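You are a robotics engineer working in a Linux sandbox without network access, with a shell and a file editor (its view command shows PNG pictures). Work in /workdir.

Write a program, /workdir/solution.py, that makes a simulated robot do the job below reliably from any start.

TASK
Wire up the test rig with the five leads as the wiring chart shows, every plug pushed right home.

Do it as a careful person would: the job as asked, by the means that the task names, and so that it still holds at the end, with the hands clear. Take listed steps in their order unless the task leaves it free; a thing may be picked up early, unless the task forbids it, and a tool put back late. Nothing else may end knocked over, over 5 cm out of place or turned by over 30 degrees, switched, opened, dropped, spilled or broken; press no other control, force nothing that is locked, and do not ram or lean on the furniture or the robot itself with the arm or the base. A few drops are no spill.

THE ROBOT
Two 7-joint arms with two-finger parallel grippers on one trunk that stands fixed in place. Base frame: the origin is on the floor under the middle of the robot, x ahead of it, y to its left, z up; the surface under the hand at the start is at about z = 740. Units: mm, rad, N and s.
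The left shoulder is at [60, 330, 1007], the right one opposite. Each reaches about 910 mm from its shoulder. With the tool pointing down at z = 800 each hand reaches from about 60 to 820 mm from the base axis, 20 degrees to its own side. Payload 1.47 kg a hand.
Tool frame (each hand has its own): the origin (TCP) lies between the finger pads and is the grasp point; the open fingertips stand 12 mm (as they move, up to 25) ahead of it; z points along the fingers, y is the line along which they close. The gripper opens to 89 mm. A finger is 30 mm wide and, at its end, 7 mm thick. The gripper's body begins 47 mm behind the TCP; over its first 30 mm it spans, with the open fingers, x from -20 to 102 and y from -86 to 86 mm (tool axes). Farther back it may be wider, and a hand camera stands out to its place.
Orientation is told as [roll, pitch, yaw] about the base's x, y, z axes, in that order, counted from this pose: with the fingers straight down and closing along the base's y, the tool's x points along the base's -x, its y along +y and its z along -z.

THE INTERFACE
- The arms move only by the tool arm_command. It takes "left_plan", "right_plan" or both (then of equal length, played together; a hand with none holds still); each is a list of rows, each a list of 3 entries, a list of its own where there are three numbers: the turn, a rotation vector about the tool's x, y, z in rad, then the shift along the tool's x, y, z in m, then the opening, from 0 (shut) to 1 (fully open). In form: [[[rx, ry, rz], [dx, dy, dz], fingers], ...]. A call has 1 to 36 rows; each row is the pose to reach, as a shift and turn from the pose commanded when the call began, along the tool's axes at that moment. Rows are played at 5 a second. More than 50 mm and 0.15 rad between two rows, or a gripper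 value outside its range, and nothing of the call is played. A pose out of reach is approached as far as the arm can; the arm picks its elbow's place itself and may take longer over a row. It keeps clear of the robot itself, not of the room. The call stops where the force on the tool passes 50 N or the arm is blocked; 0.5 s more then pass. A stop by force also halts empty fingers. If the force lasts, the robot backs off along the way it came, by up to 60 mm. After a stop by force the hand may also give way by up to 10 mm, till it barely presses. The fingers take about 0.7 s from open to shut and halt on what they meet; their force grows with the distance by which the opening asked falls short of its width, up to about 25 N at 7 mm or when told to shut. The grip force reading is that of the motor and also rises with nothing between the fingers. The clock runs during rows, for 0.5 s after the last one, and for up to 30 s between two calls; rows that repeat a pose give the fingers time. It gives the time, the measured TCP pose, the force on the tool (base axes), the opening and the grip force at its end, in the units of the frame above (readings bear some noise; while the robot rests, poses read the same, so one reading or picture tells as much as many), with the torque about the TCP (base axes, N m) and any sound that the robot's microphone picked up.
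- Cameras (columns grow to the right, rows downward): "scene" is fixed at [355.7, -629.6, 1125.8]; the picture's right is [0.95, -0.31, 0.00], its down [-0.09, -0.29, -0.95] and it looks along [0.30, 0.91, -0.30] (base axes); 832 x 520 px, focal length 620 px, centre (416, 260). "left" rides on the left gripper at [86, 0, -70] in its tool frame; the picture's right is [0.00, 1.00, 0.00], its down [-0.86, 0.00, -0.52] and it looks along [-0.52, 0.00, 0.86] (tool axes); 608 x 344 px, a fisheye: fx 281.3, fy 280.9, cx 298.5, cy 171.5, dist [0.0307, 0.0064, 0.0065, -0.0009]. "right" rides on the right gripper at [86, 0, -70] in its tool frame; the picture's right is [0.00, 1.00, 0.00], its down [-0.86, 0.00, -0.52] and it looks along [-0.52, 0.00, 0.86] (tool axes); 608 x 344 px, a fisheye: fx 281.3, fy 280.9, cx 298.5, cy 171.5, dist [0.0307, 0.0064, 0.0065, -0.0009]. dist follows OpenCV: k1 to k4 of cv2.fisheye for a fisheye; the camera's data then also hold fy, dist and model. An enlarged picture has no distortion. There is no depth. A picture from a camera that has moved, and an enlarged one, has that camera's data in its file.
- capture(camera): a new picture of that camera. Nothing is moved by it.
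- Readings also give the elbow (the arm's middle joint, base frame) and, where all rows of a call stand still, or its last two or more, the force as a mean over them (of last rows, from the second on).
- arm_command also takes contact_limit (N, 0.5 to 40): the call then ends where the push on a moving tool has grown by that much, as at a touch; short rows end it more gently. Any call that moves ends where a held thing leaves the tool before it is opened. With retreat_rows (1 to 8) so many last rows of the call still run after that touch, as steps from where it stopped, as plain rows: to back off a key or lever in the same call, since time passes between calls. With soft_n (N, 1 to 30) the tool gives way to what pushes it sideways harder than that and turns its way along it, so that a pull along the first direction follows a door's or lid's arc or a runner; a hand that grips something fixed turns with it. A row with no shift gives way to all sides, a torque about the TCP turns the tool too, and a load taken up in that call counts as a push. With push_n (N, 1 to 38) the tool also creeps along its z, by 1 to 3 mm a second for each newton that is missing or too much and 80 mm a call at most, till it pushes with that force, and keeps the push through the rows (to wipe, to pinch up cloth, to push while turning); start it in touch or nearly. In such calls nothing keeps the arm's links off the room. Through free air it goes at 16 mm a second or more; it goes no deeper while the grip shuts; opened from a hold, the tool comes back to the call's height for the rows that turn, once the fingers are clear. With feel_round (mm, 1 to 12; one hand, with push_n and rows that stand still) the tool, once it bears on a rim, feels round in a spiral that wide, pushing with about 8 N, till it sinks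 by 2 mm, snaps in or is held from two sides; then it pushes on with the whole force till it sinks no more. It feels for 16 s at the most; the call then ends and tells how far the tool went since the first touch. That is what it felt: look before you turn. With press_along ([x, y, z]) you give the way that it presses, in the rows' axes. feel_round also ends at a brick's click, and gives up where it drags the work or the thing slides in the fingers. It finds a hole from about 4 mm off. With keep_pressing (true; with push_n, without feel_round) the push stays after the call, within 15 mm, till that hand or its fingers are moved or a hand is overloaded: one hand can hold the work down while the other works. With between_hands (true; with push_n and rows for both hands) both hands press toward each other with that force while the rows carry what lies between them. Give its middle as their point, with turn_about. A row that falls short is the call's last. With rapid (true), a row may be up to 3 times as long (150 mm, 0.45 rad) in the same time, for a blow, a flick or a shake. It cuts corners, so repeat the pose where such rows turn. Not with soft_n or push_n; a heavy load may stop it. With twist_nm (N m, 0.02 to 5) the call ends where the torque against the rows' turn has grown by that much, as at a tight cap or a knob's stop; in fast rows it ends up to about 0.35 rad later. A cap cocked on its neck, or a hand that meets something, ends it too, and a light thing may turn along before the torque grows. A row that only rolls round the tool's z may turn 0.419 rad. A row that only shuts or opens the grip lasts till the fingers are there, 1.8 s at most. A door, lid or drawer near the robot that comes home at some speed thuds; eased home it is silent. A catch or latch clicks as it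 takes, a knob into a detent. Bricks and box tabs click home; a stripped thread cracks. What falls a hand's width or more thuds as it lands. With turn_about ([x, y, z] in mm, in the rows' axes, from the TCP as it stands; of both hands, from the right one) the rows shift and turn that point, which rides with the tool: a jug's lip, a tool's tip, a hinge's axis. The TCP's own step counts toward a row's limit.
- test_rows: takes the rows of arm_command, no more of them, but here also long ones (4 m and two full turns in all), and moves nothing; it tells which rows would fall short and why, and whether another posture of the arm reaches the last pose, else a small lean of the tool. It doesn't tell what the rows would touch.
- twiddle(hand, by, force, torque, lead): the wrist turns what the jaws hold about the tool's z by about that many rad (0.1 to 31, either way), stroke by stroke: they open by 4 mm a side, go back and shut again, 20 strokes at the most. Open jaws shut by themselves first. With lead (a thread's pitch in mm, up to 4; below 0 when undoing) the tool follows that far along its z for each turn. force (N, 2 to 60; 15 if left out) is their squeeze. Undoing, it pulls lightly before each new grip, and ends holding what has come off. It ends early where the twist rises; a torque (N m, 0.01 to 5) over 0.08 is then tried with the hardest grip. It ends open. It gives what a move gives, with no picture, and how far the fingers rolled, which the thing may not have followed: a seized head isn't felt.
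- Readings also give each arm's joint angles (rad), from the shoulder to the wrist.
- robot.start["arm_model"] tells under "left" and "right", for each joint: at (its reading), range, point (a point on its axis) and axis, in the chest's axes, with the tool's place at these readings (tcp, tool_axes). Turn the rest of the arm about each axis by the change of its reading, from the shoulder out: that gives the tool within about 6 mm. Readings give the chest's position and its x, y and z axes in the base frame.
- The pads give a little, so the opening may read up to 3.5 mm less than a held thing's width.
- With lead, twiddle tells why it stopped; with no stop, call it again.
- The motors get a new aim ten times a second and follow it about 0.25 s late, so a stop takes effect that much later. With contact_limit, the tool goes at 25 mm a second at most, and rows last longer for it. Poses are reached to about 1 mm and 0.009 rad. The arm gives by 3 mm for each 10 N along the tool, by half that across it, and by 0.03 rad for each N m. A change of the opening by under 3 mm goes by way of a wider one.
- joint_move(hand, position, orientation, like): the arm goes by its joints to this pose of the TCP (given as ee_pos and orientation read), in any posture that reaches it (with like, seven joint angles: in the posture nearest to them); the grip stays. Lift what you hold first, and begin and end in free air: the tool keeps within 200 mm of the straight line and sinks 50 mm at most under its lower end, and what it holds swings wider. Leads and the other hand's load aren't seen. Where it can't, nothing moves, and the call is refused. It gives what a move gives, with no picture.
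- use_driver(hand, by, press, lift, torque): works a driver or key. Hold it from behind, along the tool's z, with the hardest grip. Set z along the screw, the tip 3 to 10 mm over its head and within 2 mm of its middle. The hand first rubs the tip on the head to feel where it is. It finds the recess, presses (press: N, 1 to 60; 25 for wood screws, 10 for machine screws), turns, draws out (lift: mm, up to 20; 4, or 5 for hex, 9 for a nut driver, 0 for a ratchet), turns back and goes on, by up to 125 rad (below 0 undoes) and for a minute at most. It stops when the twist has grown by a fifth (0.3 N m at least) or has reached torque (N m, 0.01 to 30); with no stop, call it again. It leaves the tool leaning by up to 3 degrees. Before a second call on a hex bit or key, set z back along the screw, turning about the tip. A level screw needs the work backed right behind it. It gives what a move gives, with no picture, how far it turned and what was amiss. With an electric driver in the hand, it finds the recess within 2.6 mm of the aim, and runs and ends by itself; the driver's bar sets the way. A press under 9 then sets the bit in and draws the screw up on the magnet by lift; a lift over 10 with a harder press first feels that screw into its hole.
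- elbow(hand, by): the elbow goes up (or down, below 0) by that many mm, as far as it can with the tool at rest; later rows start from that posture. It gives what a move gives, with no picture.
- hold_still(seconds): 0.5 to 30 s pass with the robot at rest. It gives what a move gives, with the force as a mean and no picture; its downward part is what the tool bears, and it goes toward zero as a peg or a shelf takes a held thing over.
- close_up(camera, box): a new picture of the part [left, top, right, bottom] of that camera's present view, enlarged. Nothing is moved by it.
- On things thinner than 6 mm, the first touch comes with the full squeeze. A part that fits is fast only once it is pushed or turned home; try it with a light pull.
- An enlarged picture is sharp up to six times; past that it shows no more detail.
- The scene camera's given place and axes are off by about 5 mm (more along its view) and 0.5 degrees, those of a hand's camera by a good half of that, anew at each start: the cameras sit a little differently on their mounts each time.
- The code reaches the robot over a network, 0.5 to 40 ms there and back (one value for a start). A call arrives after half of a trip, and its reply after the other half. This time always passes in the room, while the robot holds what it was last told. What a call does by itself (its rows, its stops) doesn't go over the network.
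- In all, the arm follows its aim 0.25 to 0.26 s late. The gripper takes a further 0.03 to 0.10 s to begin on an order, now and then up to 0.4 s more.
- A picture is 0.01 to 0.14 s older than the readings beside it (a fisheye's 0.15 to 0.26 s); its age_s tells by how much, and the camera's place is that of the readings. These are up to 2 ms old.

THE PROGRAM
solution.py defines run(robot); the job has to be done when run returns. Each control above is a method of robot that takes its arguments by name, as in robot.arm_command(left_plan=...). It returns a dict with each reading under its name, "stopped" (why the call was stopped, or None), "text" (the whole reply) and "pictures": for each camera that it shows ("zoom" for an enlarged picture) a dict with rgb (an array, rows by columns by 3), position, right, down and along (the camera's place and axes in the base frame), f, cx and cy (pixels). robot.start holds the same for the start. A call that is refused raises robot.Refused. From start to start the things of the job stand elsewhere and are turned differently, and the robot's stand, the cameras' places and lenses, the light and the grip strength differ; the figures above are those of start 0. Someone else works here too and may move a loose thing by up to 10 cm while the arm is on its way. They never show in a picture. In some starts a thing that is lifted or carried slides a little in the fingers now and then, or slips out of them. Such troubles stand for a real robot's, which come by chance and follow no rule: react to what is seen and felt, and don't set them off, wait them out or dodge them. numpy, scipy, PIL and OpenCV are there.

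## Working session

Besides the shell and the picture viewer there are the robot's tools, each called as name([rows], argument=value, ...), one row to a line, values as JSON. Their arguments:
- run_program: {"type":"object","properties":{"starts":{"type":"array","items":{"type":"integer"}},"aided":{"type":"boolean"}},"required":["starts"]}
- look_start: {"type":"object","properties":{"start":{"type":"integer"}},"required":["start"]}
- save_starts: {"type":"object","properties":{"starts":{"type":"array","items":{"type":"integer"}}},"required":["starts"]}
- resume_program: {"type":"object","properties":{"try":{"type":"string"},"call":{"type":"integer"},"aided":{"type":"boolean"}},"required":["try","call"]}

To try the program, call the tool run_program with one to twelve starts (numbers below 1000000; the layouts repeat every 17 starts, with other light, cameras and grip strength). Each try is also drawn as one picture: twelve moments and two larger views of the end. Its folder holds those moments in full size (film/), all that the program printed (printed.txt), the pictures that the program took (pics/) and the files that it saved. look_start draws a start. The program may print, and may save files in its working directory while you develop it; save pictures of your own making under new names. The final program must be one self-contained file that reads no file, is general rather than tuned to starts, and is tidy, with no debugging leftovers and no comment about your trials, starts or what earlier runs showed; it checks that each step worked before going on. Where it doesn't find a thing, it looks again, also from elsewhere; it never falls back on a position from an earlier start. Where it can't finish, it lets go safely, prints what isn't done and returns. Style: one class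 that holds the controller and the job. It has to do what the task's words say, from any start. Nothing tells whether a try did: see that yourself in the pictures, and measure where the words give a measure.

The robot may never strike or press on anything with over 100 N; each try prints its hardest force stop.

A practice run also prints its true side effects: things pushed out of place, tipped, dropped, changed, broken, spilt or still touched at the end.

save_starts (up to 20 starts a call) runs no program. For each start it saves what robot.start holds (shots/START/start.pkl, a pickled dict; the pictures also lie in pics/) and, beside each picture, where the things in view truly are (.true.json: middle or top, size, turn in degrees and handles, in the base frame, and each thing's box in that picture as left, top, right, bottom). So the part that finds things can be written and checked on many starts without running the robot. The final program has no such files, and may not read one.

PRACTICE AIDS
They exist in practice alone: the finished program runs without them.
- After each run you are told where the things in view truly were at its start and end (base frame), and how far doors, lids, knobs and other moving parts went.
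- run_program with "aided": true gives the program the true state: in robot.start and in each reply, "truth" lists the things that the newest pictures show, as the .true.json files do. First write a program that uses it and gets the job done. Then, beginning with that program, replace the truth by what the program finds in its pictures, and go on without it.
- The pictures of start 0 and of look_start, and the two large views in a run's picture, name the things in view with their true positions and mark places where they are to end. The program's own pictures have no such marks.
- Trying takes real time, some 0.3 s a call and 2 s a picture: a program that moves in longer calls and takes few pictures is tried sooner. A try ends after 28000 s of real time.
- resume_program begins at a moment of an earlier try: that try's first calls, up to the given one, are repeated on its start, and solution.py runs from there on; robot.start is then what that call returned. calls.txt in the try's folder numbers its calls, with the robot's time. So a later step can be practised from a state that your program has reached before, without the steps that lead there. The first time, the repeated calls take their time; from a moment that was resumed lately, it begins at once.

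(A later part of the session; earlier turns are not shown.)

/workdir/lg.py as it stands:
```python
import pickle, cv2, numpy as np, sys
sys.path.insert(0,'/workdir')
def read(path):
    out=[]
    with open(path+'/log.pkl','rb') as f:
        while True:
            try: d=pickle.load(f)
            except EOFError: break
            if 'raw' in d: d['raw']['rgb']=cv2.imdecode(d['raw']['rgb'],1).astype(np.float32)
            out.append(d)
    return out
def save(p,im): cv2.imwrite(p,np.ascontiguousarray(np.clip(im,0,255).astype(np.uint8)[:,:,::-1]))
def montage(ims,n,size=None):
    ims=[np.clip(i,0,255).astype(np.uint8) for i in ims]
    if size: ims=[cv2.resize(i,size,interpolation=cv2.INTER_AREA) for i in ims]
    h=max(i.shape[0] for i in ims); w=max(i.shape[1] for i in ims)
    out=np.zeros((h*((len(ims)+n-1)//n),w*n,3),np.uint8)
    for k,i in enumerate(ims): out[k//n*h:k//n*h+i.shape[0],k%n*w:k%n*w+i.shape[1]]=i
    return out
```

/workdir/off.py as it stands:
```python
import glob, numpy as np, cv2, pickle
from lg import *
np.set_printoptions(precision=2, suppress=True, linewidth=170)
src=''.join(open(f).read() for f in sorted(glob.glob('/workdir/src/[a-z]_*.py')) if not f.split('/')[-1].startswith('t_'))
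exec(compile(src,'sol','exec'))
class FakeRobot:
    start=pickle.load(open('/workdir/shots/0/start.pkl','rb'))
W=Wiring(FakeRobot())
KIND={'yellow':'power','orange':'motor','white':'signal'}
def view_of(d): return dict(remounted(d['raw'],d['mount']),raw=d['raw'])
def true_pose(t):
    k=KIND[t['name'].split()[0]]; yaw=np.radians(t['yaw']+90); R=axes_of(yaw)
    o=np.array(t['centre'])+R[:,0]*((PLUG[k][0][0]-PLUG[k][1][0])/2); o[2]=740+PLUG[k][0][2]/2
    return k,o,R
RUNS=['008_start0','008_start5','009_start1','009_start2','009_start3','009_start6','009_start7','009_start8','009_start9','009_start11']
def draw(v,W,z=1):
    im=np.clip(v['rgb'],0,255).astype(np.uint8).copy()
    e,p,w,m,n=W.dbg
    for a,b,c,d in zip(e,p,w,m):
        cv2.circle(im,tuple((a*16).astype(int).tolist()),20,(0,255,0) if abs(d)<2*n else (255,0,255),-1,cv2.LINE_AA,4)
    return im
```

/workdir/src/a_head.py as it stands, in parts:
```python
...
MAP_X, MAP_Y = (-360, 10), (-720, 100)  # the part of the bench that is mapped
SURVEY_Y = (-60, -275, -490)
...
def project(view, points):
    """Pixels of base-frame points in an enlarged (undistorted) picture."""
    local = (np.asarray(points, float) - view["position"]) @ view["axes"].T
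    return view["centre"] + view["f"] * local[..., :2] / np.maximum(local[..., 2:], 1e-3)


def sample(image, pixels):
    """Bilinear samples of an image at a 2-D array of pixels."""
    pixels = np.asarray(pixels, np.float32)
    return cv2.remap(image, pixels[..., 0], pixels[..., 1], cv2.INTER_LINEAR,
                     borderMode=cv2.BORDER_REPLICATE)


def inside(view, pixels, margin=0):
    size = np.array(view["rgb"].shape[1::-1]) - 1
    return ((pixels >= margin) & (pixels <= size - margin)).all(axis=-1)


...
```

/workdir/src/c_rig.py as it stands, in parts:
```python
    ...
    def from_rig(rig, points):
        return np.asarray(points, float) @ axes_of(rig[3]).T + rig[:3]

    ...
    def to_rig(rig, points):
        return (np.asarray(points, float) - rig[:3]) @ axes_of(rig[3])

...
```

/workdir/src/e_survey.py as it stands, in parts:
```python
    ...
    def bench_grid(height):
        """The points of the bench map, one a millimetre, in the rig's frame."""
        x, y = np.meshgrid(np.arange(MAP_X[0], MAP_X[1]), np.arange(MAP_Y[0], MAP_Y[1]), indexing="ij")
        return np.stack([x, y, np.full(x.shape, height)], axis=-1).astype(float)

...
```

run_program(starts=[0,2,3,4,5,6,7,8], aided=true)

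```text
start 0: the program ran to its end; ended at 773 s after 420 calls; force stops 0; side effects: none; picture: runs/015_start0/film.png
truly, at the start (base frame, mm): red power lead middle [555.0, 410.0, 743.0]; yellow power plug middle [639.0, 451.0, 746.0], turned -84.0 degrees; yellow power plug middle [646.0, 387.0, 746.0], turned -84.0 degrees; red power lead middle [528.0, 8.0, 743.0]; yellow power plug middle [594.0, 74.0, 746.0], turned -65.0 degrees; yellow power plug middle [621.0, 16.0, 746.0], turned -65.0 degrees; black motor lead middle [558.0, 320.0, 743.0]; orange motor plug middle [645.0, 349.0, 746.0], turned -92.0 degrees; orange motor plug middle [643.0, 285.0, 746.0], turned -92.0 degrees; blue signal lead middle [558.0, 205.0, 743.0]; white signal plug middle [648.0, 186.0, 746.0], turned -122.0 degrees; white signal plug middle [614.0, 132.0, 746.0], turned -122.0 degrees; blue signal lead middle [566.0, -148.0, 743.0]; white signal plug middle [640.0, -93.0, 746.0], turned -73.0 degrees; white signal plug middle [658.0, -154.0, 746.0], turned -73.0 degrees; flight controller middle [518.0, -260.0, 744.0], turned 0.0 degrees
truly, at the end (base frame, mm): red power lead middle [608.0, 410.0, 765.0]; yellow power plug middle [694.0, 461.0, 774.0], turned -90.0 degrees; yellow power plug middle [693.0, 357.0, 775.0], turned -91.0 degrees; red power lead middle [606.0, 284.0, 764.0]; yellow power plug middle [694.0, 315.0, 774.0], turned -90.0 degrees; yellow power plug middle [694.0, 253.0, 774.0], turned -90.0 degrees; black motor lead middle [608.0, 159.0, 766.0]; orange motor plug middle [692.0, 211.0, 774.0], turned -90.0 degrees; orange motor plug middle [692.0, 107.0, 774.0], turned -90.0 degrees; blue signal lead middle [610.0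, 107.0, 762.0]; white signal plug middle [691.0, 169.0, 773.0], turned -90.0 degrees; white signal plug middle [692.0, 45.0, 774.0], turned -90.0 degrees; blue signal lead middle [606.0, -70.0, 765.0]; white signal plug middle [692.0, -39.0, 774.0], turned -90.0 degrees; white signal plug middle [691.0, -101.0, 774.0], turned -90.0 degrees; drone camera middle [515.0, -410.0, 751.0], turned 180.0 degrees
wired 10 looks 78

start 2: the program ran to its end; ended at 738 s after 402 calls; force stops 0; side effects: none; picture: runs/015_start2/film.png
truly, at the start (base frame, mm): red power lead middle [566.0, 449.0, 743.0]; yellow power plug middle [660.0, 454.0, 746.0], turned -107.0 degrees; yellow power plug middle [641.0, 393.0, 746.0], turned -107.0 degrees; red power lead middle [521.0, 8.0, 743.0]; yellow power plug middle [613.0, 20.0, 746.0], turned -102.0 degrees; yellow power plug middle [600.0, -42.0, 746.0], turned -103.0 degrees; black motor lead middle [504.0, 213.0, 743.0]; orange motor plug middle [574.0, 272.0, 746.0], turned -71.0 degrees; orange motor plug middle [595.0, 212.0, 746.0], turned -71.0 degrees; blue signal lead middle [528.0, 90.0, 743.0]; white signal plug middle [614.0, 127.0, 746.0], turned -86.0 degrees; white signal plug middle [613.0, 67.0, 746.0], turned -83.0 degrees; blue signal lead middle [558.0, -157.0, 743.0]; white signal plug middle [644.0, -123.0, 746.0], turned -89.0 degrees; white signal plug middle [645.0, -187.0, 746.0], turned -89.0 degrees
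truly, at the end (base frame, mm): red power lead middle [607.0, 360.0, 769.0]; yellow power plug middle [694.0, 411.0, 774.0], turned -90.0 degrees; yellow power plug middle [693.0, 307.0, 774.0], turned -91.0 degrees; red power lead middle [606.0, 234.0, 764.0]; yellow power plug middle [693.0, 265.0, 774.0], turned -89.0 degrees; yellow power plug middle [694.0, 203.0, 774.0], turned -90.0 degrees; black motor lead middle [608.0, 109.0, 764.0]; orange motor plug middle [692.0, 161.0, 774.0], turned -90.0 degrees; orange motor plug middle [691.0, 57.0, 774.0], turned -90.0 degrees; blue signal lead middle [610.0, 56.0, 766.0]; white signal plug middle [692.0, 119.0, 774.0], turned -90.0 degrees; white signal plug middle [692.0, -5.0, 774.0], turned -90.0 degrees; blue signal lead middle [606.0, -120.0, 765.0]; white signal plug middle [691.0, -89.0, 774.0], turned -90.0 degrees; white signal plug middle [691.0, -151.0, 774.0], turned -90.0 degrees; drone camera middle [515.0, -460.0, 751.0], turned 180.0 degrees
wired 10 looks 77

start 3: the program ran to its end; ended at 1860 s after 1030 calls; force stops 1, the hardest at 50 N; side effects: none; picture: runs/015_start3/film.png
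truly, at the start (base frame, mm): red power lead middle [449.0, 461.0, 743.0]; yellow power plug middle [541.0, 477.0, 746.0], turned -100.0 degrees; yellow power plug middle [530.0, 414.0, 746.0], turned -100.0 degrees; red power lead middle [469.0, 6.0, 745.0]; yellow power plug middle [541.0, 68.0, 746.0], turned -71.0 degrees; yellow power plug middle [561.0, 7.0, 746.0], turned -71.0 degrees; black motor lead middle [499.0, 315.0, 743.0]; orange motor plug middle [591.0, 315.0, 746.0], turned -111.0 degrees; orange motor plug middle [568.0, 255.0, 746.0], turned -111.0 degrees; blue signal lead middle [519.0, 204.0, 743.0]; white signal plug middle [610.0, 198.0, 746.0], turned -114.0 degrees; white signal plug middle [584.0, 140.0, 746.0], turned -114.0 degrees; blue signal lead middle [429.0, -58.0, 743.0]; white signal plug middle [503.0, -4.0, 746.0], turned -74.0 degrees; white signal plug middle [521.0, -66.0, 746.0], turned -74.0 degrees; flight controller middle [468.0, -260.0, 744.0], turned 0.0 degrees
truly, at the end (base frame, mm): red power lead middle [558.0, 408.0, 762.0]; yellow power plug middle [644.0, 461.0, 774.0], turned -90.0 degrees; yellow power plug middle [643.0, 357.0, 774.0], turned -90.0 degrees; red power lead middle [404.0, 43.0, 745.0]; yellow power plug middle [501.0, 74.0, 750.0], turned -92.0 degrees; yellow power plug middle [481.0, 11.0, 746.0], turned -90.0 degrees; black motor lead middle [558.0, 159.0, 763.0]; orange motor plug middle [641.0, 211.0, 774.0], turned -90.0 degrees; orange motor plug middle [641.0, 107.0, 774.0], turned -90.0 degrees; blue signal lead middle [559.0, 74.0, 758.0]; white signal plug middle [631.0, 79.0, 749.0], turned -103.0 degrees; white signal plug middle [642.0, 45.0, 774.0], turned -90.0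 degrees; blue signal lead middle [556.0, -70.0, 763.0]; white signal plug middle [641.0, -39.0, 774.0], turned -90.0 degrees; white signal plug middle [641.0, -101.0, 774.0], turned -90.0 degrees; drone camera middle [465.0, -410.0, 751.0], turned 180.0 degrees
wired 8 looks 201

start 4: the program ran to its end; ended at 775 s after 414 calls; force stops 0; side effects: none; picture: runs/015_start4/film.png
truly, at the start (base frame, mm): red power lead middle [371.0, 320.0, 743.0]; yellow power plug middle [446.0, 377.0, 746.0], turned -73.0 degrees; yellow power plug middle [465.0, 316.0, 746.0], turned -73.0 degrees; red power lead middle [448.0, -1.0, 743.0]; yellow power plug middle [540.0, 17.0, 746.0], turned -99.0 degrees; yellow power plug middle [530.0, -46.0, 746.0], turned -99.0 degrees; black motor lead middle [413.0, 201.0, 743.0]; orange motor plug middle [477.0, 266.0, 746.0], turned -65.0 degrees; orange motor plug middle [504.0, 208.0, 746.0], turned -65.0 degrees; blue signal lead middle [441.0, 119.0, 743.0]; white signal plug middle [523.0, 159.0, 746.0], turned -85.0 degrees; white signal plug middle [529.0, 95.0, 746.0], turned -85.0 degrees; blue signal lead middle [360.0, -95.0, 743.0]; white signal plug middle [450.0, -79.0, 746.0], turned -100.0 degrees; white signal plug middle [439.0, -142.0, 746.0], turned -100.0 degrees; flight controller middle [418.0, -310.0, 744.0], turned 0.0 degrees
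truly, at the end (base frame, mm): red power lead middle [507.0, 361.0, 770.0]; yellow power plug middle [594.0, 411.0, 774.0], turned -90.0 degrees; yellow power plug middle [593.0, 307.0, 775.0], turned -92.0 degrees; red power lead middle [506.0, 234.0, 764.0]; yellow power plug middle [594.0, 265.0, 774.0], turned -90.0 degrees; yellow power plug middle [594.0, 203.0, 774.0], turned -90.0 degrees; black motor lead middle [508.0, 109.0, 764.0]; orange motor plug middle [592.0, 161.0, 774.0], turned -90.0 degrees; orange motor plug middle [592.0, 57.0, 774.0], turned -90.0 degrees; blue signal lead middle [510.0, 57.0, 766.0]; white signal plug middle [591.0, 119.0, 774.0], turned -90.0 degrees; white signal plug middle [591.0, -5.0, 774.0], turned -90.0 degrees; blue signal lead middle [506.0, -120.0, 765.0]; white signal plug middle [591.0, -89.0, 774.0], turned -90.0 degrees; white signal plug middle [591.0, -151.0, 774.0], turned -90.0 degrees; drone camera middle [415.0, -460.0, 751.0], turned 180.0 degrees
wired 10 looks 78

start 5: the program ran to its end; ended at 954 s after 496 calls; force stops 0; side effects: none; picture: runs/015_start5/film.png
truly, at the start (base frame, mm): red power lead middle [371.0, 327.0, 744.0]; yellow power plug middle [456.0, 367.0, 746.0], turned -85.0 degrees; yellow power plug middle [461.0, 302.0, 747.0], turned -85.0 degrees; red power lead middle [470.0, 83.0, 748.0]; yellow power plug middle [562.0, 105.0, 746.0], turned -104.0 degrees; yellow power plug middle [547.0, 43.0, 747.0], turned -103.0 degrees; black motor lead middle [454.0, 310.0, 743.0]; orange motor plug middle [541.0, 339.0, 746.0], turned -92.0 degrees; orange motor plug middle [539.0, 275.0, 746.0], turned -92.0 degrees; blue signal lead middle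 [394.0, 165.0, 743.0]; white signal plug middle [476.0, 206.0, 746.0], turned -84.0 degrees; white signal plug middle [483.0, 142.0, 746.0], turned -84.0 degrees; blue signal lead middle [383.0, 65.0, 743.0]; white signal plug middle [474.0, 56.0, 746.0], turned -117.0 degrees; white signal plug middle [446.0, -2.0, 746.0], turned -116.0 degrees; propeller duct middle [530.0, -253.0, 753.0], turned -90.0 degrees
truly, at the end (base frame, mm): red power lead middle [508.0, 409.0, 764.0]; yellow power plug middle [594.0, 461.0, 774.0], turned -90.0 degrees; yellow power plug middle [594.0, 357.0, 774.0], turned -90.0 degrees; red power lead middle [464.0, -106.0, 747.0]; yellow power plug middle [538.0, -33.0, 746.0], turned -68.0 degrees; yellow power plug middle [551.0, -129.0, 746.0], turned -89.0 degrees; black motor lead middle [508.0, 159.0, 766.0]; orange motor plug middle [592.0, 211.0, 774.0], turned -90.0 degrees; orange motor plug middle [592.0, 107.0, 774.0], turned -90.0 degrees; blue signal lead middle [510.0, 106.0, 764.0]; white signal plug middle [591.0, 168.0, 774.0], turned -88.0 degrees; white signal plug middle [592.0, 45.0, 774.0], turned -90.0 degrees; blue signal lead middle [361.0, 43.0, 743.0]; white signal plug middle [449.0, 71.0, 746.0], turned -91.0 degrees; white signal plug middle [443.0, -2.0, 746.0], turned -100.0 degrees; drone camera middle [415.0, -410.0, 751.0], turned 180.0 degrees
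call
    return self._answer()
           ~~~~~~~~~~~~^^
Refused: 1.11123595505618 is not a number from 0 to 1

wired 6 looks 89

start 6: the program ran to its end; ended at 1777 s after 866 calls; force stops 0; side effects: none; picture: runs/015_start6/film.png
truly, at the start (base frame, mm): red power lead middle [368.0, 340.0, 744.0]; yellow power plug middle [435.0, 406.0, 746.0], turned -65.0 degrees; yellow power plug middle [459.0, 353.0, 747.0], turned -60.0 degrees; red power lead middle [351.0, -4.0, 743.0]; yellow power plug middle [431.0, 45.0, 746.0], turned -78.0 degrees; yellow power plug middle [444.0, -17.0, 746.0], turned -78.0 degrees; black motor lead middle [359.0, 286.0, 745.0]; orange motor plug middle [456.0, 289.0, 746.0], turned -104.0 degrees; orange motor plug middle [424.0, 226.0, 746.0], turned -109.0 degrees; blue signal lead middle [425.0, 241.0, 743.0]; white signal plug middle [509.0, 277.0, 746.0], turned -88.0 degrees; white signal plug middle [512.0, 213.0, 746.0], turned -88.0 degrees; blue signal lead middle [388.0, -113.0, 743.0]; white signal plug middle [466.0, -65.0, 746.0], turned -79.0 degrees; white signal plug middle [478.0, -128.0, 746.0], turned -79.0 degrees; propeller duct middle [480.0, -303.0, 753.0], turned -90.0 degrees
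truly, at the end (base frame, mm): red power lead middle [391.0, 123.0, 749.0]; yellow power plug middle [339.0, 189.0, 748.0], turned -127.0 degrees; yellow power plug middle [373.0, 199.0, 746.0], turned 174.0 degrees; red power lead middle [456.0, 237.0, 758.0]; yellow power plug middle [540.0, 266.0, 773.0], turned -93.0 degrees; yellow power plug middle [543.0, 203.0, 773.0], turned -90.0 degrees; black motor lead middle [459.0, 108.0, 759.0]; orange motor plug middle [541.0, 161.0, 773.0], turned -90.0 degrees; orange motor plug middle [541.0, 57.0, 774.0], turned -90.0 degrees; blue signal lead middle [363.0, 156.0, 755.0]; white signal plug middle [401.0, 225.0, 749.0], turned -77.0 degrees; white signal plug middle [473.0, 154.0, 748.0], turned -69.0 degrees; blue signal lead middle [456.0, -120.0, 764.0]; white signal plug middle [541.0, -89.0, 774.0], turned -90.0 degrees; white signal plug middle [542.0, -151.0, 774.0], turned -90.0 degrees; drone camera middle [365.0, -460.0, 751.0], turned -180.0 degrees
ck (most recent call last):
  File "solution.py", line 1246, in run
    w.wire_up()
    ~~~~~~~~~^^
  File "solution.py", line 1201, in wire_up
    raise RuntimeError("no move")
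RuntimeError: no move

wired 6 looks 187

start 7: the program ran to its end; ended at 749 s after 409 calls; force stops 0; side effects: none; picture: runs/015_start7/film.png
truly, at the start (base frame, mm): red power lead middle [461.0, 331.0, 743.0]; yellow power plug middle [526.0, 398.0, 746.0], turned -62.0 degrees; yellow power plug middle [556.0, 341.0, 746.0], turned -62.0 degrees; red power lead middle [395.0, 43.0, 743.0]; yellow power plug middle [488.0, 42.0, 746.0], turned -110.0 degrees; yellow power plug middle [466.0, -18.0, 746.0], turned -110.0 degrees; black motor lead middle [378.0, 232.0, 743.0]; orange motor plug middle [455.0, 282.0, 746.0], turned -77.0 degrees; orange motor plug middle [469.0, 220.0, 746.0], turned -77.0 degrees; blue signal lead middle [474.0, 211.0, 743.0]; white signal plug middle [565.0, 227.0, 746.0], turned -101.0 degrees; white signal plug middle [553.0, 164.0, 746.0], turned -101.0 degrees; blue signal lead middle [451.0, -61.0, 743.0]; white signal plug middle [540.0, -42.0, 746.0], turned -98.0 degrees; white signal plug middle [531.0, -105.0, 746.0], turned -98.0 degrees; flight controller middle [418.0, -310.0, 744.0], turned 0.0 degrees
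truly, at the end (base frame, mm): red power lead middle [508.0, 362.0, 762.0]; yellow power plug middle [593.0, 411.0, 774.0], turned -90.0 degrees; yellow power plug middle [593.0, 307.0, 774.0], turned -90.0 degrees; red power lead middle [506.0, 234.0, 764.0]; yellow power plug middle [594.0, 265.0, 774.0], turned -90.0 degrees; yellow power plug middle [593.0, 203.0, 774.0], turned -90.0 degrees; black motor lead middle [508.0, 109.0, 764.0]; orange motor plug middle [592.0, 161.0, 774.0], turned -90.0 degrees; orange motor plug middle [591.0, 57.0, 774.0], turned -90.0 degrees; blue signal lead middle [510.0, 57.0, 767.0]; white signal plug middle [591.0, 119.0, 774.0], turned -90.0 degrees; white signal plug middle [592.0, -5.0, 774.0], turned -90.0 degrees; blue signal lead middle [506.0, -120.0, 765.0]; white signal plug middle [592.0, -89.0, 774.0], turned -90.0 degrees; white signal plug middle [592.0, -151.0, 774.0], turned -90.0 degrees; drone camera middle [415.0, -460.0, 751.0], turned -180.0 degrees
wired 10 looks 79

start 8: the program ran to its end; ended at 915 s after 479 calls; force stops 0; side effects: none; picture: runs/015_start8/film.png
truly, at the start (base frame, mm): red power lead middle [570.0, 465.0, 743.0]; yellow power plug middle [662.0, 451.0, 746.0], turned -119.0 degrees; yellow power plug middle [632.0, 395.0, 746.0], turned -119.0 degrees; red power lead middle [495.0, 67.0, 743.0]; yellow power plug middle [587.0, 50.0, 746.0], turned -121.0 degrees; yellow power plug middle [554.0, -5.0, 746.0], turned -121.0 degrees; black motor lead middle [495.0, 288.0, 743.0]; orange motor plug middle [586.0, 302.0, 746.0], turned -102.0 degrees; orange motor plug middle [572.0, 239.0, 746.0], turned -102.0 degrees; blue signal lead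 middle [560.0, 202.0, 743.0]; white signal plug middle [654.0, 218.0, 746.0], turned -108.0 degrees; white signal plug middle [634.0, 157.0, 746.0], turned -108.0 degrees; blue signal lead middle [491.0, -85.0, 743.0]; white signal plug middle [581.0, -106.0, 746.0], turned -124.0 degrees; white signal plug middle [545.0, -159.0, 746.0], turned -124.0 degrees; flight controller middle [518.0, -310.0, 744.0], turned 0.0 degrees
truly, at the end (base frame, mm): red power lead middle [608.0, 359.0, 766.0]; yellow power plug middle [693.0, 411.0, 774.0], turned -90.0 degrees; yellow power plug middle [693.0, 307.0, 774.0], turned -90.0 degrees; red power lead middle [606.0, 232.0, 767.0]; yellow power plug middle [694.0, 265.0, 774.0], turned -90.0 degrees; yellow power plug middle [693.0, 203.0, 774.0], turned -90.0 degrees; black motor lead middle [596.0, 158.0, 764.0]; orange motor plug middle [658.0, 118.0, 753.0], turned 99.0 degrees; orange motor plug middle [612.0, 74.0, 750.0], turned -69.0 degrees; blue signal lead middle [611.0, 49.0, 764.0]; white signal plug middle [691.0, 119.0, 774.0], turned -90.0 degrees; white signal plug middle [692.0, -5.0, 774.0], turned -90.0 degrees; blue signal lead middle [606.0, -120.0, 765.0]; white signal plug middle [692.0, -89.0, 774.0], turned -90.0 degrees; white signal plug middle [692.0, -151.0, 774.0], turned -90.0 degrees; drone camera middle [515.0, -460.0, 751.0], turned -180.0 degrees
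ck (most recent call last):
  File "solution.py", line 1246, in run
    w.wire_up()
    ~~~~~~~~~^^
  File "solution.py", line 1201, in wire_up
    raise RuntimeError("no move")
RuntimeError: no move

wired 9 looks 94
```

```bash
cd /workdir; grep -v '\[look\|  jobs\|   enter\|   home\|heard: snap' runs/015_start8/dbg.txt | cut -c1-200 | tail -32; echo ------; grep -v '\[look\|  jobs\|   enter\|   home\|heard: snap' runs/015_start5/dbg.txt | cut -c1-200 | tail -60 | head -42
```

```text
 MOVE left motor [-111. -353.] -> [-155. -310.] 0.0 None
      > 667.3 352 arm_command ['stopped in row 7 (left hand): the force on the tool changed by as much as was asked; the c']
Trying again: the fingers met something beside a motor plug
t 690.9 p(-148,-267,18)(-151,-408,-32) m(W)(-110,-353,-55)
 MOVE left motor [-110. -353.] -> [-155. -310.] 0.0 None
      > 709.5 370 arm_command ['stopped in row 7 (left hand): the force on the tool changed by as much as was asked; the c']
Trying again: the fingers met something beside a motor plug
t 733.0 p(-147,-267,18)(-151,-408,-32) m(W)(-110,-354,-55)
 MOVE left power [-151. -408.] -> [-175. -330.] 0.0 None
t 779.6 p(-149,-267,12)(-171,-333,-1) m(W)(-112,-353,-51)
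 MOVE left power [-149. -268.] -> [-135. -190.] 0.0 None
      > 788.4 406 arm_command ['stopped in row 7 (left hand): the force on the tool changed by as much as was asked; the c']
t 812.8 p(-135,-189,0)(-157,-314,-35) m(W)(-109,-359,-55)
 MOVE left power [-158. -314.] -> [ -55. -250.] 0.0 None
      > 831.0 426 arm_command ['stopped in row 7 (left hand): the force on the tool changed by as much as was asked; the c']
      > 839.1 431 arm_command ['stopped in row 6 (left hand): the force on the tool changed by as much as was asked; the c']
t 850.2 p(-87,-167,24)(-42,-252,8) m(W)(-108,-359,-57)
 MOVE left power [ -87. -168.] -> FUSE OUT 0.0 None
   grip power [ 0.23  0.09 -0.01] [0.16 0.21 0.15] 0.98
t 883.6 p(W)(-61,-251,-25) m(W)(-108,-359,-57)
 MOVE left power [ -62. -251.] -> POWER 0.0 None
      > 894.3 465 arm_command ['heard: pop']
   grip power [0.91 0.22 0.04] [-0.15  6.9  -0.58] 0.87
t 915.3 m(W)(-108,-358,-57)
Traceback (most recent call last):
  File "solution.py", line 1246, in run
    w.wire_up()
    ~~~~~~~~~^^
  File "solution.py", line 1201, in wire_up
    raise RuntimeError("no move")
RuntimeError: no move

------
t 667.1 s(-155,-388,-1)(-161,-461,-9) p(-105,-69,30)(-75,-169,1) p(-70,-493,24)(-53,-591,0)
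 MOVE left power [-106.  -70.] -> [-55. -50.] 0.0 None
      > 685.2 348 arm_command ['stopped in row 8 (left hand): the force on the tool changed by as much as was asked; the c']
t 696.3 s(-155,-388,-1)(-161,-461,-9) p(-54,-49,0)(-70,-161,-29) p(-70,-493,24)(-53,-591,0)
 MOVE left power [ -71. -161.] -> FUSE IN 0.0 None
   grip power [-0.45 -0.32  0.17] [ 1.69  0.93 -0.35] 0.98
t 729.6 s(-155,-388,-1)(-161,-461,-9) p(-70,-493,24)(-53,-591,0) p(-34,-38,8)(W)
 MOVE left power [-34. -38.] -> 12 V 0.0 None
   grip power [-0.04 -0.48 -0.02] [ 0.45  1.83 -0.19] 0.98
t 756.9 s(-155,-388,-1)(-161,-461,-9) p(-70,-493,24)(-53,-591,0)
 MOVE right power [ -71. -494.] -> [ -55. -470.] 0.0 None
      > 782.2 404 arm_command ['stopped in row 8 (right hand): the force on the tool changed by as much as was asked; the ']
t 792.5 s(-155,-389,-1)(-161,-461,-9) p(-54,-470,0)(-53,-579,-26)
 MOVE right power [ -53. -580.] -> [ -55. -590.] 0.0 None
      > 813.5 420 arm_command ['stopped in row 8 (right hand): the force on the tool changed by as much as was asked; the ']
t 823.3 s(-155,-389,-1)(-161,-461,-9) p(-69,-495,22)(-55,-590,0)
 MOVE right power [ -69. -496.] -> [ -55. -470.] 0.0 None
      > 844.8 436 arm_command ['stopped in row 8 (right hand): the force on the tool changed by as much as was asked; the ']
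t 855.0 s(-156,-389,-1)(-161,-461,-9) p(-54,-470,0)(-53,-580,-26)
 MOVE right power [ -53. -581.] -> [ -55. -590.] 0.0 None
t 888.0 s(-155,-388,-1)(-161,-461,-9) p(-67,-494,22)(-55,-589,0)
 MOVE right power [ -56. -589.] -> [ -55. -590.] 0.0 None
      > 911.4 472 arm_command ['stopped in row 8 (right hand): the force on the tool changed by as much as was asked; the ']
t 921.2 s(-155,-389,-1)(-161,-461,-9) p(-67,-495,22)(-54,-589,0)
 MOVE right power [ -55. -590.] -> [ -55. -590.] 0.0 None
Trying again: the left arm fell short
Traceback (most recent call last):
  File "solution.py", line 1196, in wire_up
    self.survey()
    ~~~~~~~~~~~^^
  File "solution.py", line 724, in survey
    view = self.look_from("left", position, axes, (158, 0, 438, 280), MAX_OPENING)
  File "solution.py", line 353, in look_from
    self.travel(hand, position, axes, opening=opening, rest=6)
    ~~~~~~~~~~~^^^^^^^^^^^^^^^^^^^^^^^^^^^^^^^^^^^^^^^^^^^^^^^
  File "solution.py", line 289, in travel
    raise Trouble(f"the {hand} arm fell short")
<run_path>.Trouble: the left arm fell short

During handling of the above exception, another exception occurred:

Traceback (most recent call last):
```

```bash
cd /workdir; cat > sh.sh <<'EOF'
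#!/bin/bash
grep -v '\[look\|  jobs\|   enter\|   home\|heard: snap\|   grip' runs/$1/dbg.txt | sed -e "s/arm_command \['stopped in row \([0-9]*\) .*the force on the tool changed.*/touch r\1/" -e 's/ 0.0 None//' | tr '\n' '|' | sed -e 's/|t /\nt /g' -e 's/  */ /g' | cut -c1-${2:-260}
EOF
chmod +x sh.sh; ./sh.sh 015_start8 | head -20; echo; ./sh.sh 015_start3 | head -34
```

```text
t 106.7 p(-119,-358,-30)(-151,-413,-30) s(-50,-192,-17)(-69,-253,-17) s(-122,-514,-33)(-158,-568,-33) p(-43,42,-28)(-74,-13,-28) m(-119,-109,-12)(-132,-171,-11)| MOVE right signal [-158. -568.] -> RADIO OUT
t 143.1 p(-119,-358,-30)(-151,-413,-30) s(-50,-192,-17)(-69,-253,-17) p(-43,42,-28)(-74,-13,-28) m(-119,-109,-12)(-132,-171,-11) s(-60,-481,27)(W)| MOVE right signal [ -61. -481.] -> AUX 2
t 179.2 p(-119,-358,-30)(-151,-413,-30) s(-50,-192,-17)(-69,-253,-17) p(-43,42,-28)(-74,-13,-28) m(-119,-109,-12)(-132,-171,-11)| MOVE left motor [-119. -109.] -> [-175. -110.]
t 218.0 p(-119,-358,-30)(-151,-413,-30) s(-50,-191,-17)(-69,-252,-17) p(-43,42,-28)(-74,-14,-28) m(-135,-171,0)(?)| MOVE left power [-74. -14.] -> [-105.11 -100.22] 0.0 [-140.77 -182.86]
t 252.1 p(-119,-358,-30)(-151,-413,-30) s(-50,-192,-17)(-69,-253,-17) p(-110,-28,8)(-106,-101,2) m(-134,-171,1)(?)| MOVE left power [-106. -101.] -> FUSE IN
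t 279.1 p(-119,-358,-30)(-151,-413,-30) s(-50,-192,-17)(-69,-253,-17) p(-74,-10,36)(W) m(-134,-171,1)(?)| MOVE left power [-75. -10.] -> 12 V
t 311.3 p(-119,-358,-30)(-151,-413,-30) s(-50,-192,-17)(-69,-253,-17) m(-134,-171,1)(?)| MOVE left power [-119. -359.] -> [-155. -330.]| > 331.3 176 touch r8
t 351.4 p(-155,-330,-1)(-154,-413,-15) s(-50,-192,-17)(-69,-253,-17) m(-134,-171,1)(?)| MOVE left signal [ -70. -253.] -> [ -55. -350.]| > 369.1 194 touch r8
t 383.5 p(-155,-330,-1)(-154,-413,-15)<s s(-72,-235,25)(-53,-350,-5) m(-170,-106,11)(-135,-171,3)| MOVE left signal [ -73. -236.] -> DATA
t 415.3 p(-139,-327,-2)(-154,-413,-15) m(-170,-106,11)(-135,-171,3) s(W)(-35,-355,-7)| MOVE left signal [ -35. -356.] -> SPEED
t 447.2 p(-139,-327,-1)(-154,-413,-15) m(-170,-106,11)(-135,-171,3)| MOVE left power [-139. -327.] -> [-155. -270.]
t 473.9 p(-152,-269,14)(-151,-408,-33) m(-170,-106,11)(-135,-171,3)| MOVE left motor [-135. -171.] -> [-195. -230.]| > 491.1 267 touch r8
t 502.2 p(-152,-269,14)(-151,-408,-33) m(-188,-124,19)(-195,-230,-1)| MOVE left motor [-189. -125.] -> [-155. -170.]
t 530.3 p(-151,-269,14)(-151,-408,-33) m(-155,-170,-7)(-180,-238,-14)| MOVE left motor [-180. -238.] -> [-155. -310.]| > 555.8 299 touch r8
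t 565.4 p(-152,-269,14)(-151,-408,-33)<m m(-162,-190,27)(-155,-311,-2)| MOVE left motor [-163. -191.] -> MOTOR
t 607.2 p(-149,-268,16)(-151,-408,-33) m(W)(-112,-353,-51)| MOVE left motor [-112. -353.] -> [-155. -310.]| > 625.3 334 touch r6|Trying again: the fingers met something beside a motor plug
t 648.4 p(-149,-268,17)(-151,-408,-32) m(W)(-111,-353,-52)| MOVE left motor [-111. -353.] -> [-155. -310.]| > 667.3 352 touch r7|Trying again: the fingers met something beside a motor plug
t 690.9 p(-148,-267,18)(-151,-408,-32) m(W)(-110,-353,-55)| MOVE left motor [-110. -353.] -> [-155. -310.]| > 709.5 370 touch r7|Trying again: the fingers met something beside a motor plug
t 733.0 p(-147,-267,18)(-151,-408,-32) m(W)(-110,-354,-55)| MOVE left power [-151. -408.] -> [-175. -330.]
t 779.6 p(-149,-267,12)(-171,-333,-1) m(W)(-112,-353,-51)| MOVE left power [-149. -268.] -> [-135. -190.]| > 788.4 406 touch r7

t 104.0 p(-116,-395,18)(-95,-455,18) s(-151,-466,15)(-134,-528,16)<p s(-44,-260,-24)(-71,-319,-24) p(-115,17,-10)(-127,-45,-10) m(-64,-144,-20)(-86,-204,-20)| MOVE left power [-127. -45.] -> [-86.8 -97. ] 0.0 [-133.13 -226.78]| > 134.7 65 touch r8
t 145.6 p(-152,15,49)(-87,-98,2) p(-116,-395,18)(-95,-455,18) s(-151,-466,15)(-134,-528,16)<p s(-44,-260,-24)(-70,-318,-24) m(-64,-144,-20)(-86,-204,-20)<p| MOVE left power [-152. 16.] -> 12 V| > 156.2 76 touch r7
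t 176.6 p(-116,-395,18)(-95,-455,18) s(-151,-466,15)(-134,-528,16)<p s(-44,-260,-24)(-70,-318,-24) m(-64,-144,-20)(-86,-204,-20) p(W)(-71,-96,-41)| MOVE left power [-72. -97.] -> FUSE IN
t 206.2 p(-116,-395,18)(-95,-455,18) s(-151,-466,15)(-134,-528,16)<p s(-44,-260,-24)(-70,-318,-24) m(-64,-144,-20)(-86,-204,-20)| MOVE left power [-116. -395.] -> [-155. -330.]
t 245.5 s(-177,-418,41)(-134,-528,15)<p p(-153,-330,17)(-128,-440,-12) s(-44,-260,-24)(-71,-318,-24) m(-64,-144,-20)(-86,-204,-20)| MOVE left signal [ -71. -319.] -> SPEED
t 282.6 s(-178,-418,41)(-134,-527,15)<p p(-153,-330,17)(-129,-440,-12) m(-64,-144,-20)(-86,-204,-20) s(-54,-292,36)(W)| MOVE left signal [ -55. -292.] -> DATA
t 315.6 p(-153,-330,17)(-128,-440,-12) s(-177,-418,41)(-134,-527,15)<p m(-64,-144,-20)(-86,-204,-20)| MOVE left motor [ -87. -204.] -> [-115. -270.]
t 352.3 p(-153,-330,17)(-128,-440,-12) s(-177,-418,41)(-134,-527,15)<p m(-100,-173,13)(-113,-271,-4)| MOVE left motor [-101. -173.] -> [ -55. -210.]| > 369.7 196 touch r8
t 380.9 p(-153,-330,17)(-128,-440,-12) s(-177,-418,41)(-134,-527,15)<p m(-57,-211,-8)(-87,-287,-21)| MOVE left motor [ -88. -288.] -> MOTOR IN| > 390.4 207 touch r7|Trying again: the fingers met something beside a motor plug
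t 406.5 s(-178,-418,41)(-134,-527,15)<p p(-153,-330,17)(-129,-440,-11) m(-57,-211,-8)(-87,-285,-18)| MOVE left motor [ -57. -211.] -> [ -55. -230.]
t 435.7 p(-153,-330,17)(-129,-440,-11) s(-178,-418,41)(-134,-527,15)<p m(-56,-230,-7)(-77,-292,-9)| MOVE left motor [ -56. -230.] -> [ -55. -230.]
t 457.8 s(-178,-418,41)(-134,-527,15)<p p(-153,-330,17)(-129,-440,-11) m(-57,-230,-6)(-76,-293,-9)| MOVE left motor [ -76. -293.] -> MOTOR IN| > 467.4 248 touch r7| > 471.1 251 arm_command ['stopped in row 4 (left hand): the force on the tool passed its limit 
t 504.8 s(-178,-418,41)(-134,-527,15)<p p(-153,-330,17)(-129,-440,-12) m(-57,-229,-10)(-67,-291,-8)| MOVE left motor [ -67. -291.] -> MOTOR IN| > 519.0 271 touch r7| > 523.9 275 arm_command ['heard: pop']| mouth MOTOR IN None
t 568.1 s(-177,-419,41)(-134,-528,15)<p p(-153,-330,17)(-128,-441,-12) m(-54,-242,31)(W)| MOVE left motor [ -54. -242.] -> MOTOR
t 610.1 s(-178,-418,41)(-134,-528,16) p(-129,-440,-12)(?)| MOVE left signal [-178. -419.] -> [ -55. -470.]| > 619.2 323 touch r7| > 628.5 328 touch r8
t 640.2 p(-165,-354,40)(-113,-420,27)<s s(-55,-470,-14)(-110,-547,-36)| MOVE right signal [-110. -547.] -> RADIO OUT
t 681.1 s(-30,-468,11)(W) p(-170,-396,70)(?)| MOVE left signal [ -30. -469.] -> AUX 2
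t 706.7 p(-169,-396,71)(?)| MOVE left power [-170. -396.] -> [-155.36 -396.35] 0.0 [-119.3 -313.89]| > 727.5 388 touch r8
t 737.7 p(-156,-397,14)(-115,-515,-17)| MOVE left power [-156. -398.] -> [-175. -370.]|Trying again: a power plug is not where it was seen
t 766.1 p(-156,-397,13)(-115,-515,-17)| MOVE right power [-115. -515.] -> [-175. -450.]| > 782.3 415 touch r7| > 792.3 420 touch r8
t 815.2 p(-157,-391,-2)(-177,-449,0)| MOVE left power [-158. -391.] -> [-175. -290.]|Trying again: a power plug is not where it was seen
t 844.0 p(-157,-390,-2)(-178,-449,0)| MOVE left power [-178. -449.] -> [-175. -450.]| > 872.6 454 touch r8
t 882.8 p(-157,-392,-5)(-175,-450,0)| MOVE left power [-175. -451.] -> [-175. -450.]
t 909.5 p(-157,-392,-4)(-173,-451,0)| MOVE left power [-174. -451.] -> [-175. -450.]
t 936.4 p(-157,-392,-3)(-173,-451,0)| MOVE left power [-173. -451.] -> [-175. -450.]| > 952.5 499 touch r8
t 962.5 p(-157,-392,-2)(-173,-450,0)| MOVE left power [-173. -451.] -> [-175. -450.]
t 989.0 p(-157,-392,-2)(-173,-450,1)| MOVE left power [-173. -450.] -> [-175. -450.]
t 1015.2 p(-157,-392,-2)(-173,-451,0)| MOVE left power [-173. -451.] -> [-175. -450.]
t 1041.2 p(-157,-392,-2)(-173,-451,0)| MOVE left power [-173. -452.] -> [-175. -450.]
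t 1067.3 p(-157,-392,-1)(-175,-449,0)| MOVE left power [-176. -450.] -> [-175. -450.]
t 1093.8 p(-157,-391,-1)(-173,-450,0)| MOVE left power [-174. -451.] -> [-175. -450.]| > 1110.2 589 touch r8
t 1119.9 p(-156,-391,-1)(-173,-451,0)| MOVE left power [-173. -452.] -> [-175. -450.]
t 1144.8 p(-156,-391,-1)(-175,-449,0)| MOVE left power [-176. -449.] -> [-175. -450.]| > 1160.3 619 touch r8
t 1169.9 p(-157,-390,-1)(-176,-450,0)| MOVE left power [-176. -450.] -> [-175. -450.]
```

```bash
cd /workdir; cat > mo.py <<'EOF'
"""mo.py RUN t1 t2 ... : rectified survey mosaics at the given times; or lN for look N"""
import sys
from off import *
def mosaic_rgb(log,t,z=5,s=1.0):
    last={}
    for d in log:
        if 'survey' in d['tag'] and d['t']<=t+0.01:
            y=int(round(W.to_rig(d['rig'],d['raw']['tcp'])[1]/50)); last[y]=d
    g=W.bench_grid(z); out=np.zeros(g.shape,np.float32); best=np.full(g.shape[:2],1e9)
    for y,d in last.items():
        v=view_of(d); p=project(v,W.from_rig(d['rig'],g)); im=sample(v['rgb'],p); ok=inside(v,p)
        c=np.where(ok,np.abs(g[...,1]-y*50),2e9); m=c<best; out[m]=im[m]; best[m]=c[m]
    out=out[::-1,::-1][:300]*min(1.6,130/np.median(out[120:330,150:700]))
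    out=np.clip(out,0,255).astype(np.uint8).copy()
    for y in range(-700,101,100): cv2.putText(out,str(y),(MAP_Y[1]-y-12,296),0,0.35,(255,255,255))
    for x in range(-250,0,50): cv2.putText(out,str(x),(0,MAP_X[1]-x+4),0,0.35,(255,255,255))
    cv2.putText(out,'t%d'%t,(740,20),0,0.6,(255,255,255))
    return out[:,:780] if s==1 else cv2.resize(out[:,:780],None,fx=s,fy=s,interpolation=cv2.INTER_AREA)
if __name__=='__main__':
    ims=[];run=None
    for a in sys.argv[1:]:
        if '_start' in a: log=read('runs/'+a)
        elif a[0]=='l':
            im=log[int(a[1:])]['raw']['rgb']; ims.append(cv2.resize(im*min(1.6,130/np.median(im)),(390,390),interpolation=cv2.INTER_AREA))
        else: ims.append(mosaic_rgb(log,float(a)))
    save('tmp/mo.png',montage(ims,2 if ims[0].shape[1]>500 else 4))
EOF
python mo.py 015_start8 218 383.5 607.2 915.3 015_start3 406.5 610.1 766.1 1900
```

```text
(no output)
```

View /workdir/tmp/mo.png

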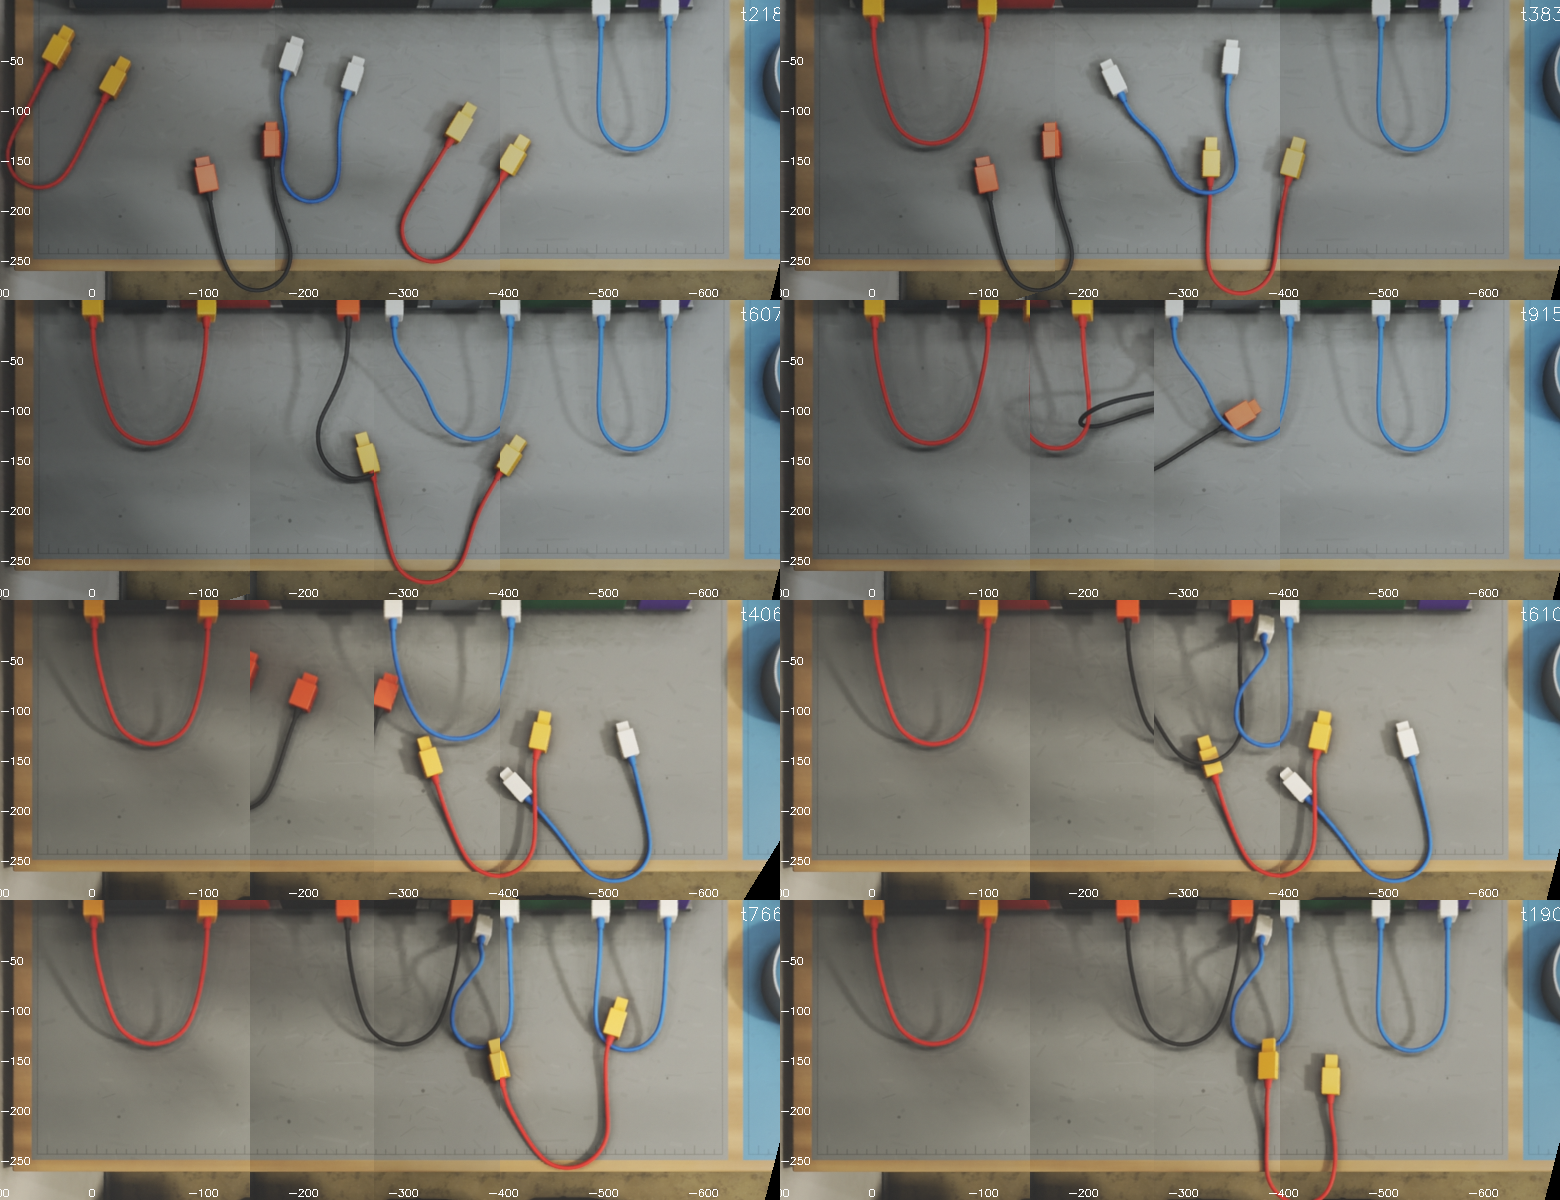

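```bash
cd /workdir; cat src/t_e2.py; cat runs/013_start2/printed.txt | cut -c1-200 | head -30; ls runs/012_start0/pics | head -30; python - <<'EOF'
import re
s=open('mo.py').read()
s=s.replace("y=int(round(W.to_rig(d['rig'],d['raw']['tcp'])[1]/50)); last[y]=d","y=W.to_rig(d['rig'],d['raw']['tcp'])[1]; last[min(SURVEY_Y,key=lambda s:abs(s-y))/50]=d")
open('mo.py','w').write(s)
EOF
```

```text
def run(robot):
    spy = _Spy(robot); w = Wiring(spy); spy.owner = w
    w.find_rig(); h = 'left'; rig = w.rig[h]
    def tr(kind, near):
        col = {'power': 'yellow', 'motor': 'orange', 'signal': 'white'}[kind]
        T = robot.capture(camera='scene')['truth']
        me = w.held_pose(h)[0] - (13, 0, 0)
        return ' '.join(f"{np.array(t['centre']) - (me[0], me[1], 740)}y{t['yaw'] + 90:.0f}t{t['tilt']}" for t in T if col in t['name'] and 20 < np.linalg.norm(np.array(t['centre']) - me) < 310 and abs(t['centre'][1] - me[1]) < 170)
    for kind, y in (('motor', -170), ('power', -20)):
        for side, H, dx, pace in ((1, 290, 0, 25), (-1, 290, 0, 25), (1, 290, 60, 25), (-1, 290, -60, 25)):
            plugs, cables, maps = w.read_bench(w.survey(h, (-130,)), rig)
            ps = sorted((p for p in plugs if p['kind'] == kind), key=lambda p: abs(p['at'][1] - y))[:2]
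            p = max(ps, key=lambda p: side * p['at'][1])
            print(kind, side, H, dx, [(q['at'].round(), round(np.degrees(q['yaw']))) for q in ps])
            w.grip = w.usual_grip(kind)
            dest = np.array([-110, y + side * 32])
            P = lambda at, yaw, lift: w.tool_pose(w.grip, *w.plug_pose(h, kind, at, yaw, lift))
            try:
                w.prepare(h, [P(p['at'], p['yaw'], 0), P(p['at'], p['yaw'], H), P(dest - (dx, 0), 0, H), P(dest, 0, 0)])
                w.pick(h, p, TIP_GAP)
                w.travel(h, *P(p['at'], p['yaw'], H), pace=25)
                w.travel(h, *P(dest - (dx, 0), 0, H), pace=25, rest=6)
                print('   hang', tr(kind, 0)); w.see_grip(h, kind)
                w.travel(h, *P(dest - (dx * 0.6, 0), 0, 170), pace=pace, rest=1)
                print('   170', tr(kind, 0))
                w.travel(h, *P(dest, 0, 30), pace=pace, rest=1)
                print('   30', tr(kind, 0))
                w.move(h, *P(dest, 0, 0.5), contact_limit=3); w.let_go(h, kind)
            except Trouble as e:
                print(e); w.let_go(h, kind)
motor 1 290 0 [(array([-130., -141.]), 20), (array([-108., -201.]), 20)]
   hang [-84.89 -26.    55.  ]y215t10
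   grip motor [ 0.18  0.52 -0.43] [-0.46 -0.07  0.86] 0.96
   170 [-81.98 -32.66  17.  ]y264t39
   30 [ -22.28 -109.46    6.  ]y-27t90
motor -1 290 0 [(array([-109., -138.]), -1), (array([-137., -246.]), -27)]
   hang [-85.6    8.28  53.  ]y153t8
   grip motor [ 0.53  0.33 -0.31] [-0.02 -0.46  0.23] 0.87
   170 [-82.97  39.87  17.  ]y103t41
   30 [-51.67  92.83   6.  ]y34t89
      > 108.6 arm_command ['stopped in row 2 (left hand): the force on the tool changed ']
motor 1 290 60 [(array([-110., -203.]), 10), (array([-165., -111.]), 34)]
   hang [-82.83 -51.2   57.  ]y209t16
   grip motor [-0.36  0.19 -0.53] [-0.01  0.34 -0.17] 0.96
   170 [-117.67  -27.79  -58.  ]y213t7
   30 [-146.97  -11.03 -129.  ]y264t5
Traceback (most recent call last):
  File "solution.py", line 822, in run
    p = max(ps, key=lambda p: side * p['at'][1])
ValueError: max() iterable argument is empty
000_left.json
000_left.png
000_right.json
000_right.png
000_scene.json
000_scene.png
005_zoom.json
005_zoom.png
008_zoom.json
008_zoom.png
014_zoom.json
014_zoom.png
022_zoom.json
022_zoom.png
026_zoom.json
026_zoom.png
029_zoom.json
029_zoom.png
033_zoom.json
033_zoom.png
037_zoom.json
037_zoom.png
046_zoom.json
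046_zoom.png
082_zoom.json
082_zoom.png
088_zoom.json
088_zoom.png
094_zoom.json
094_zoom.png
```

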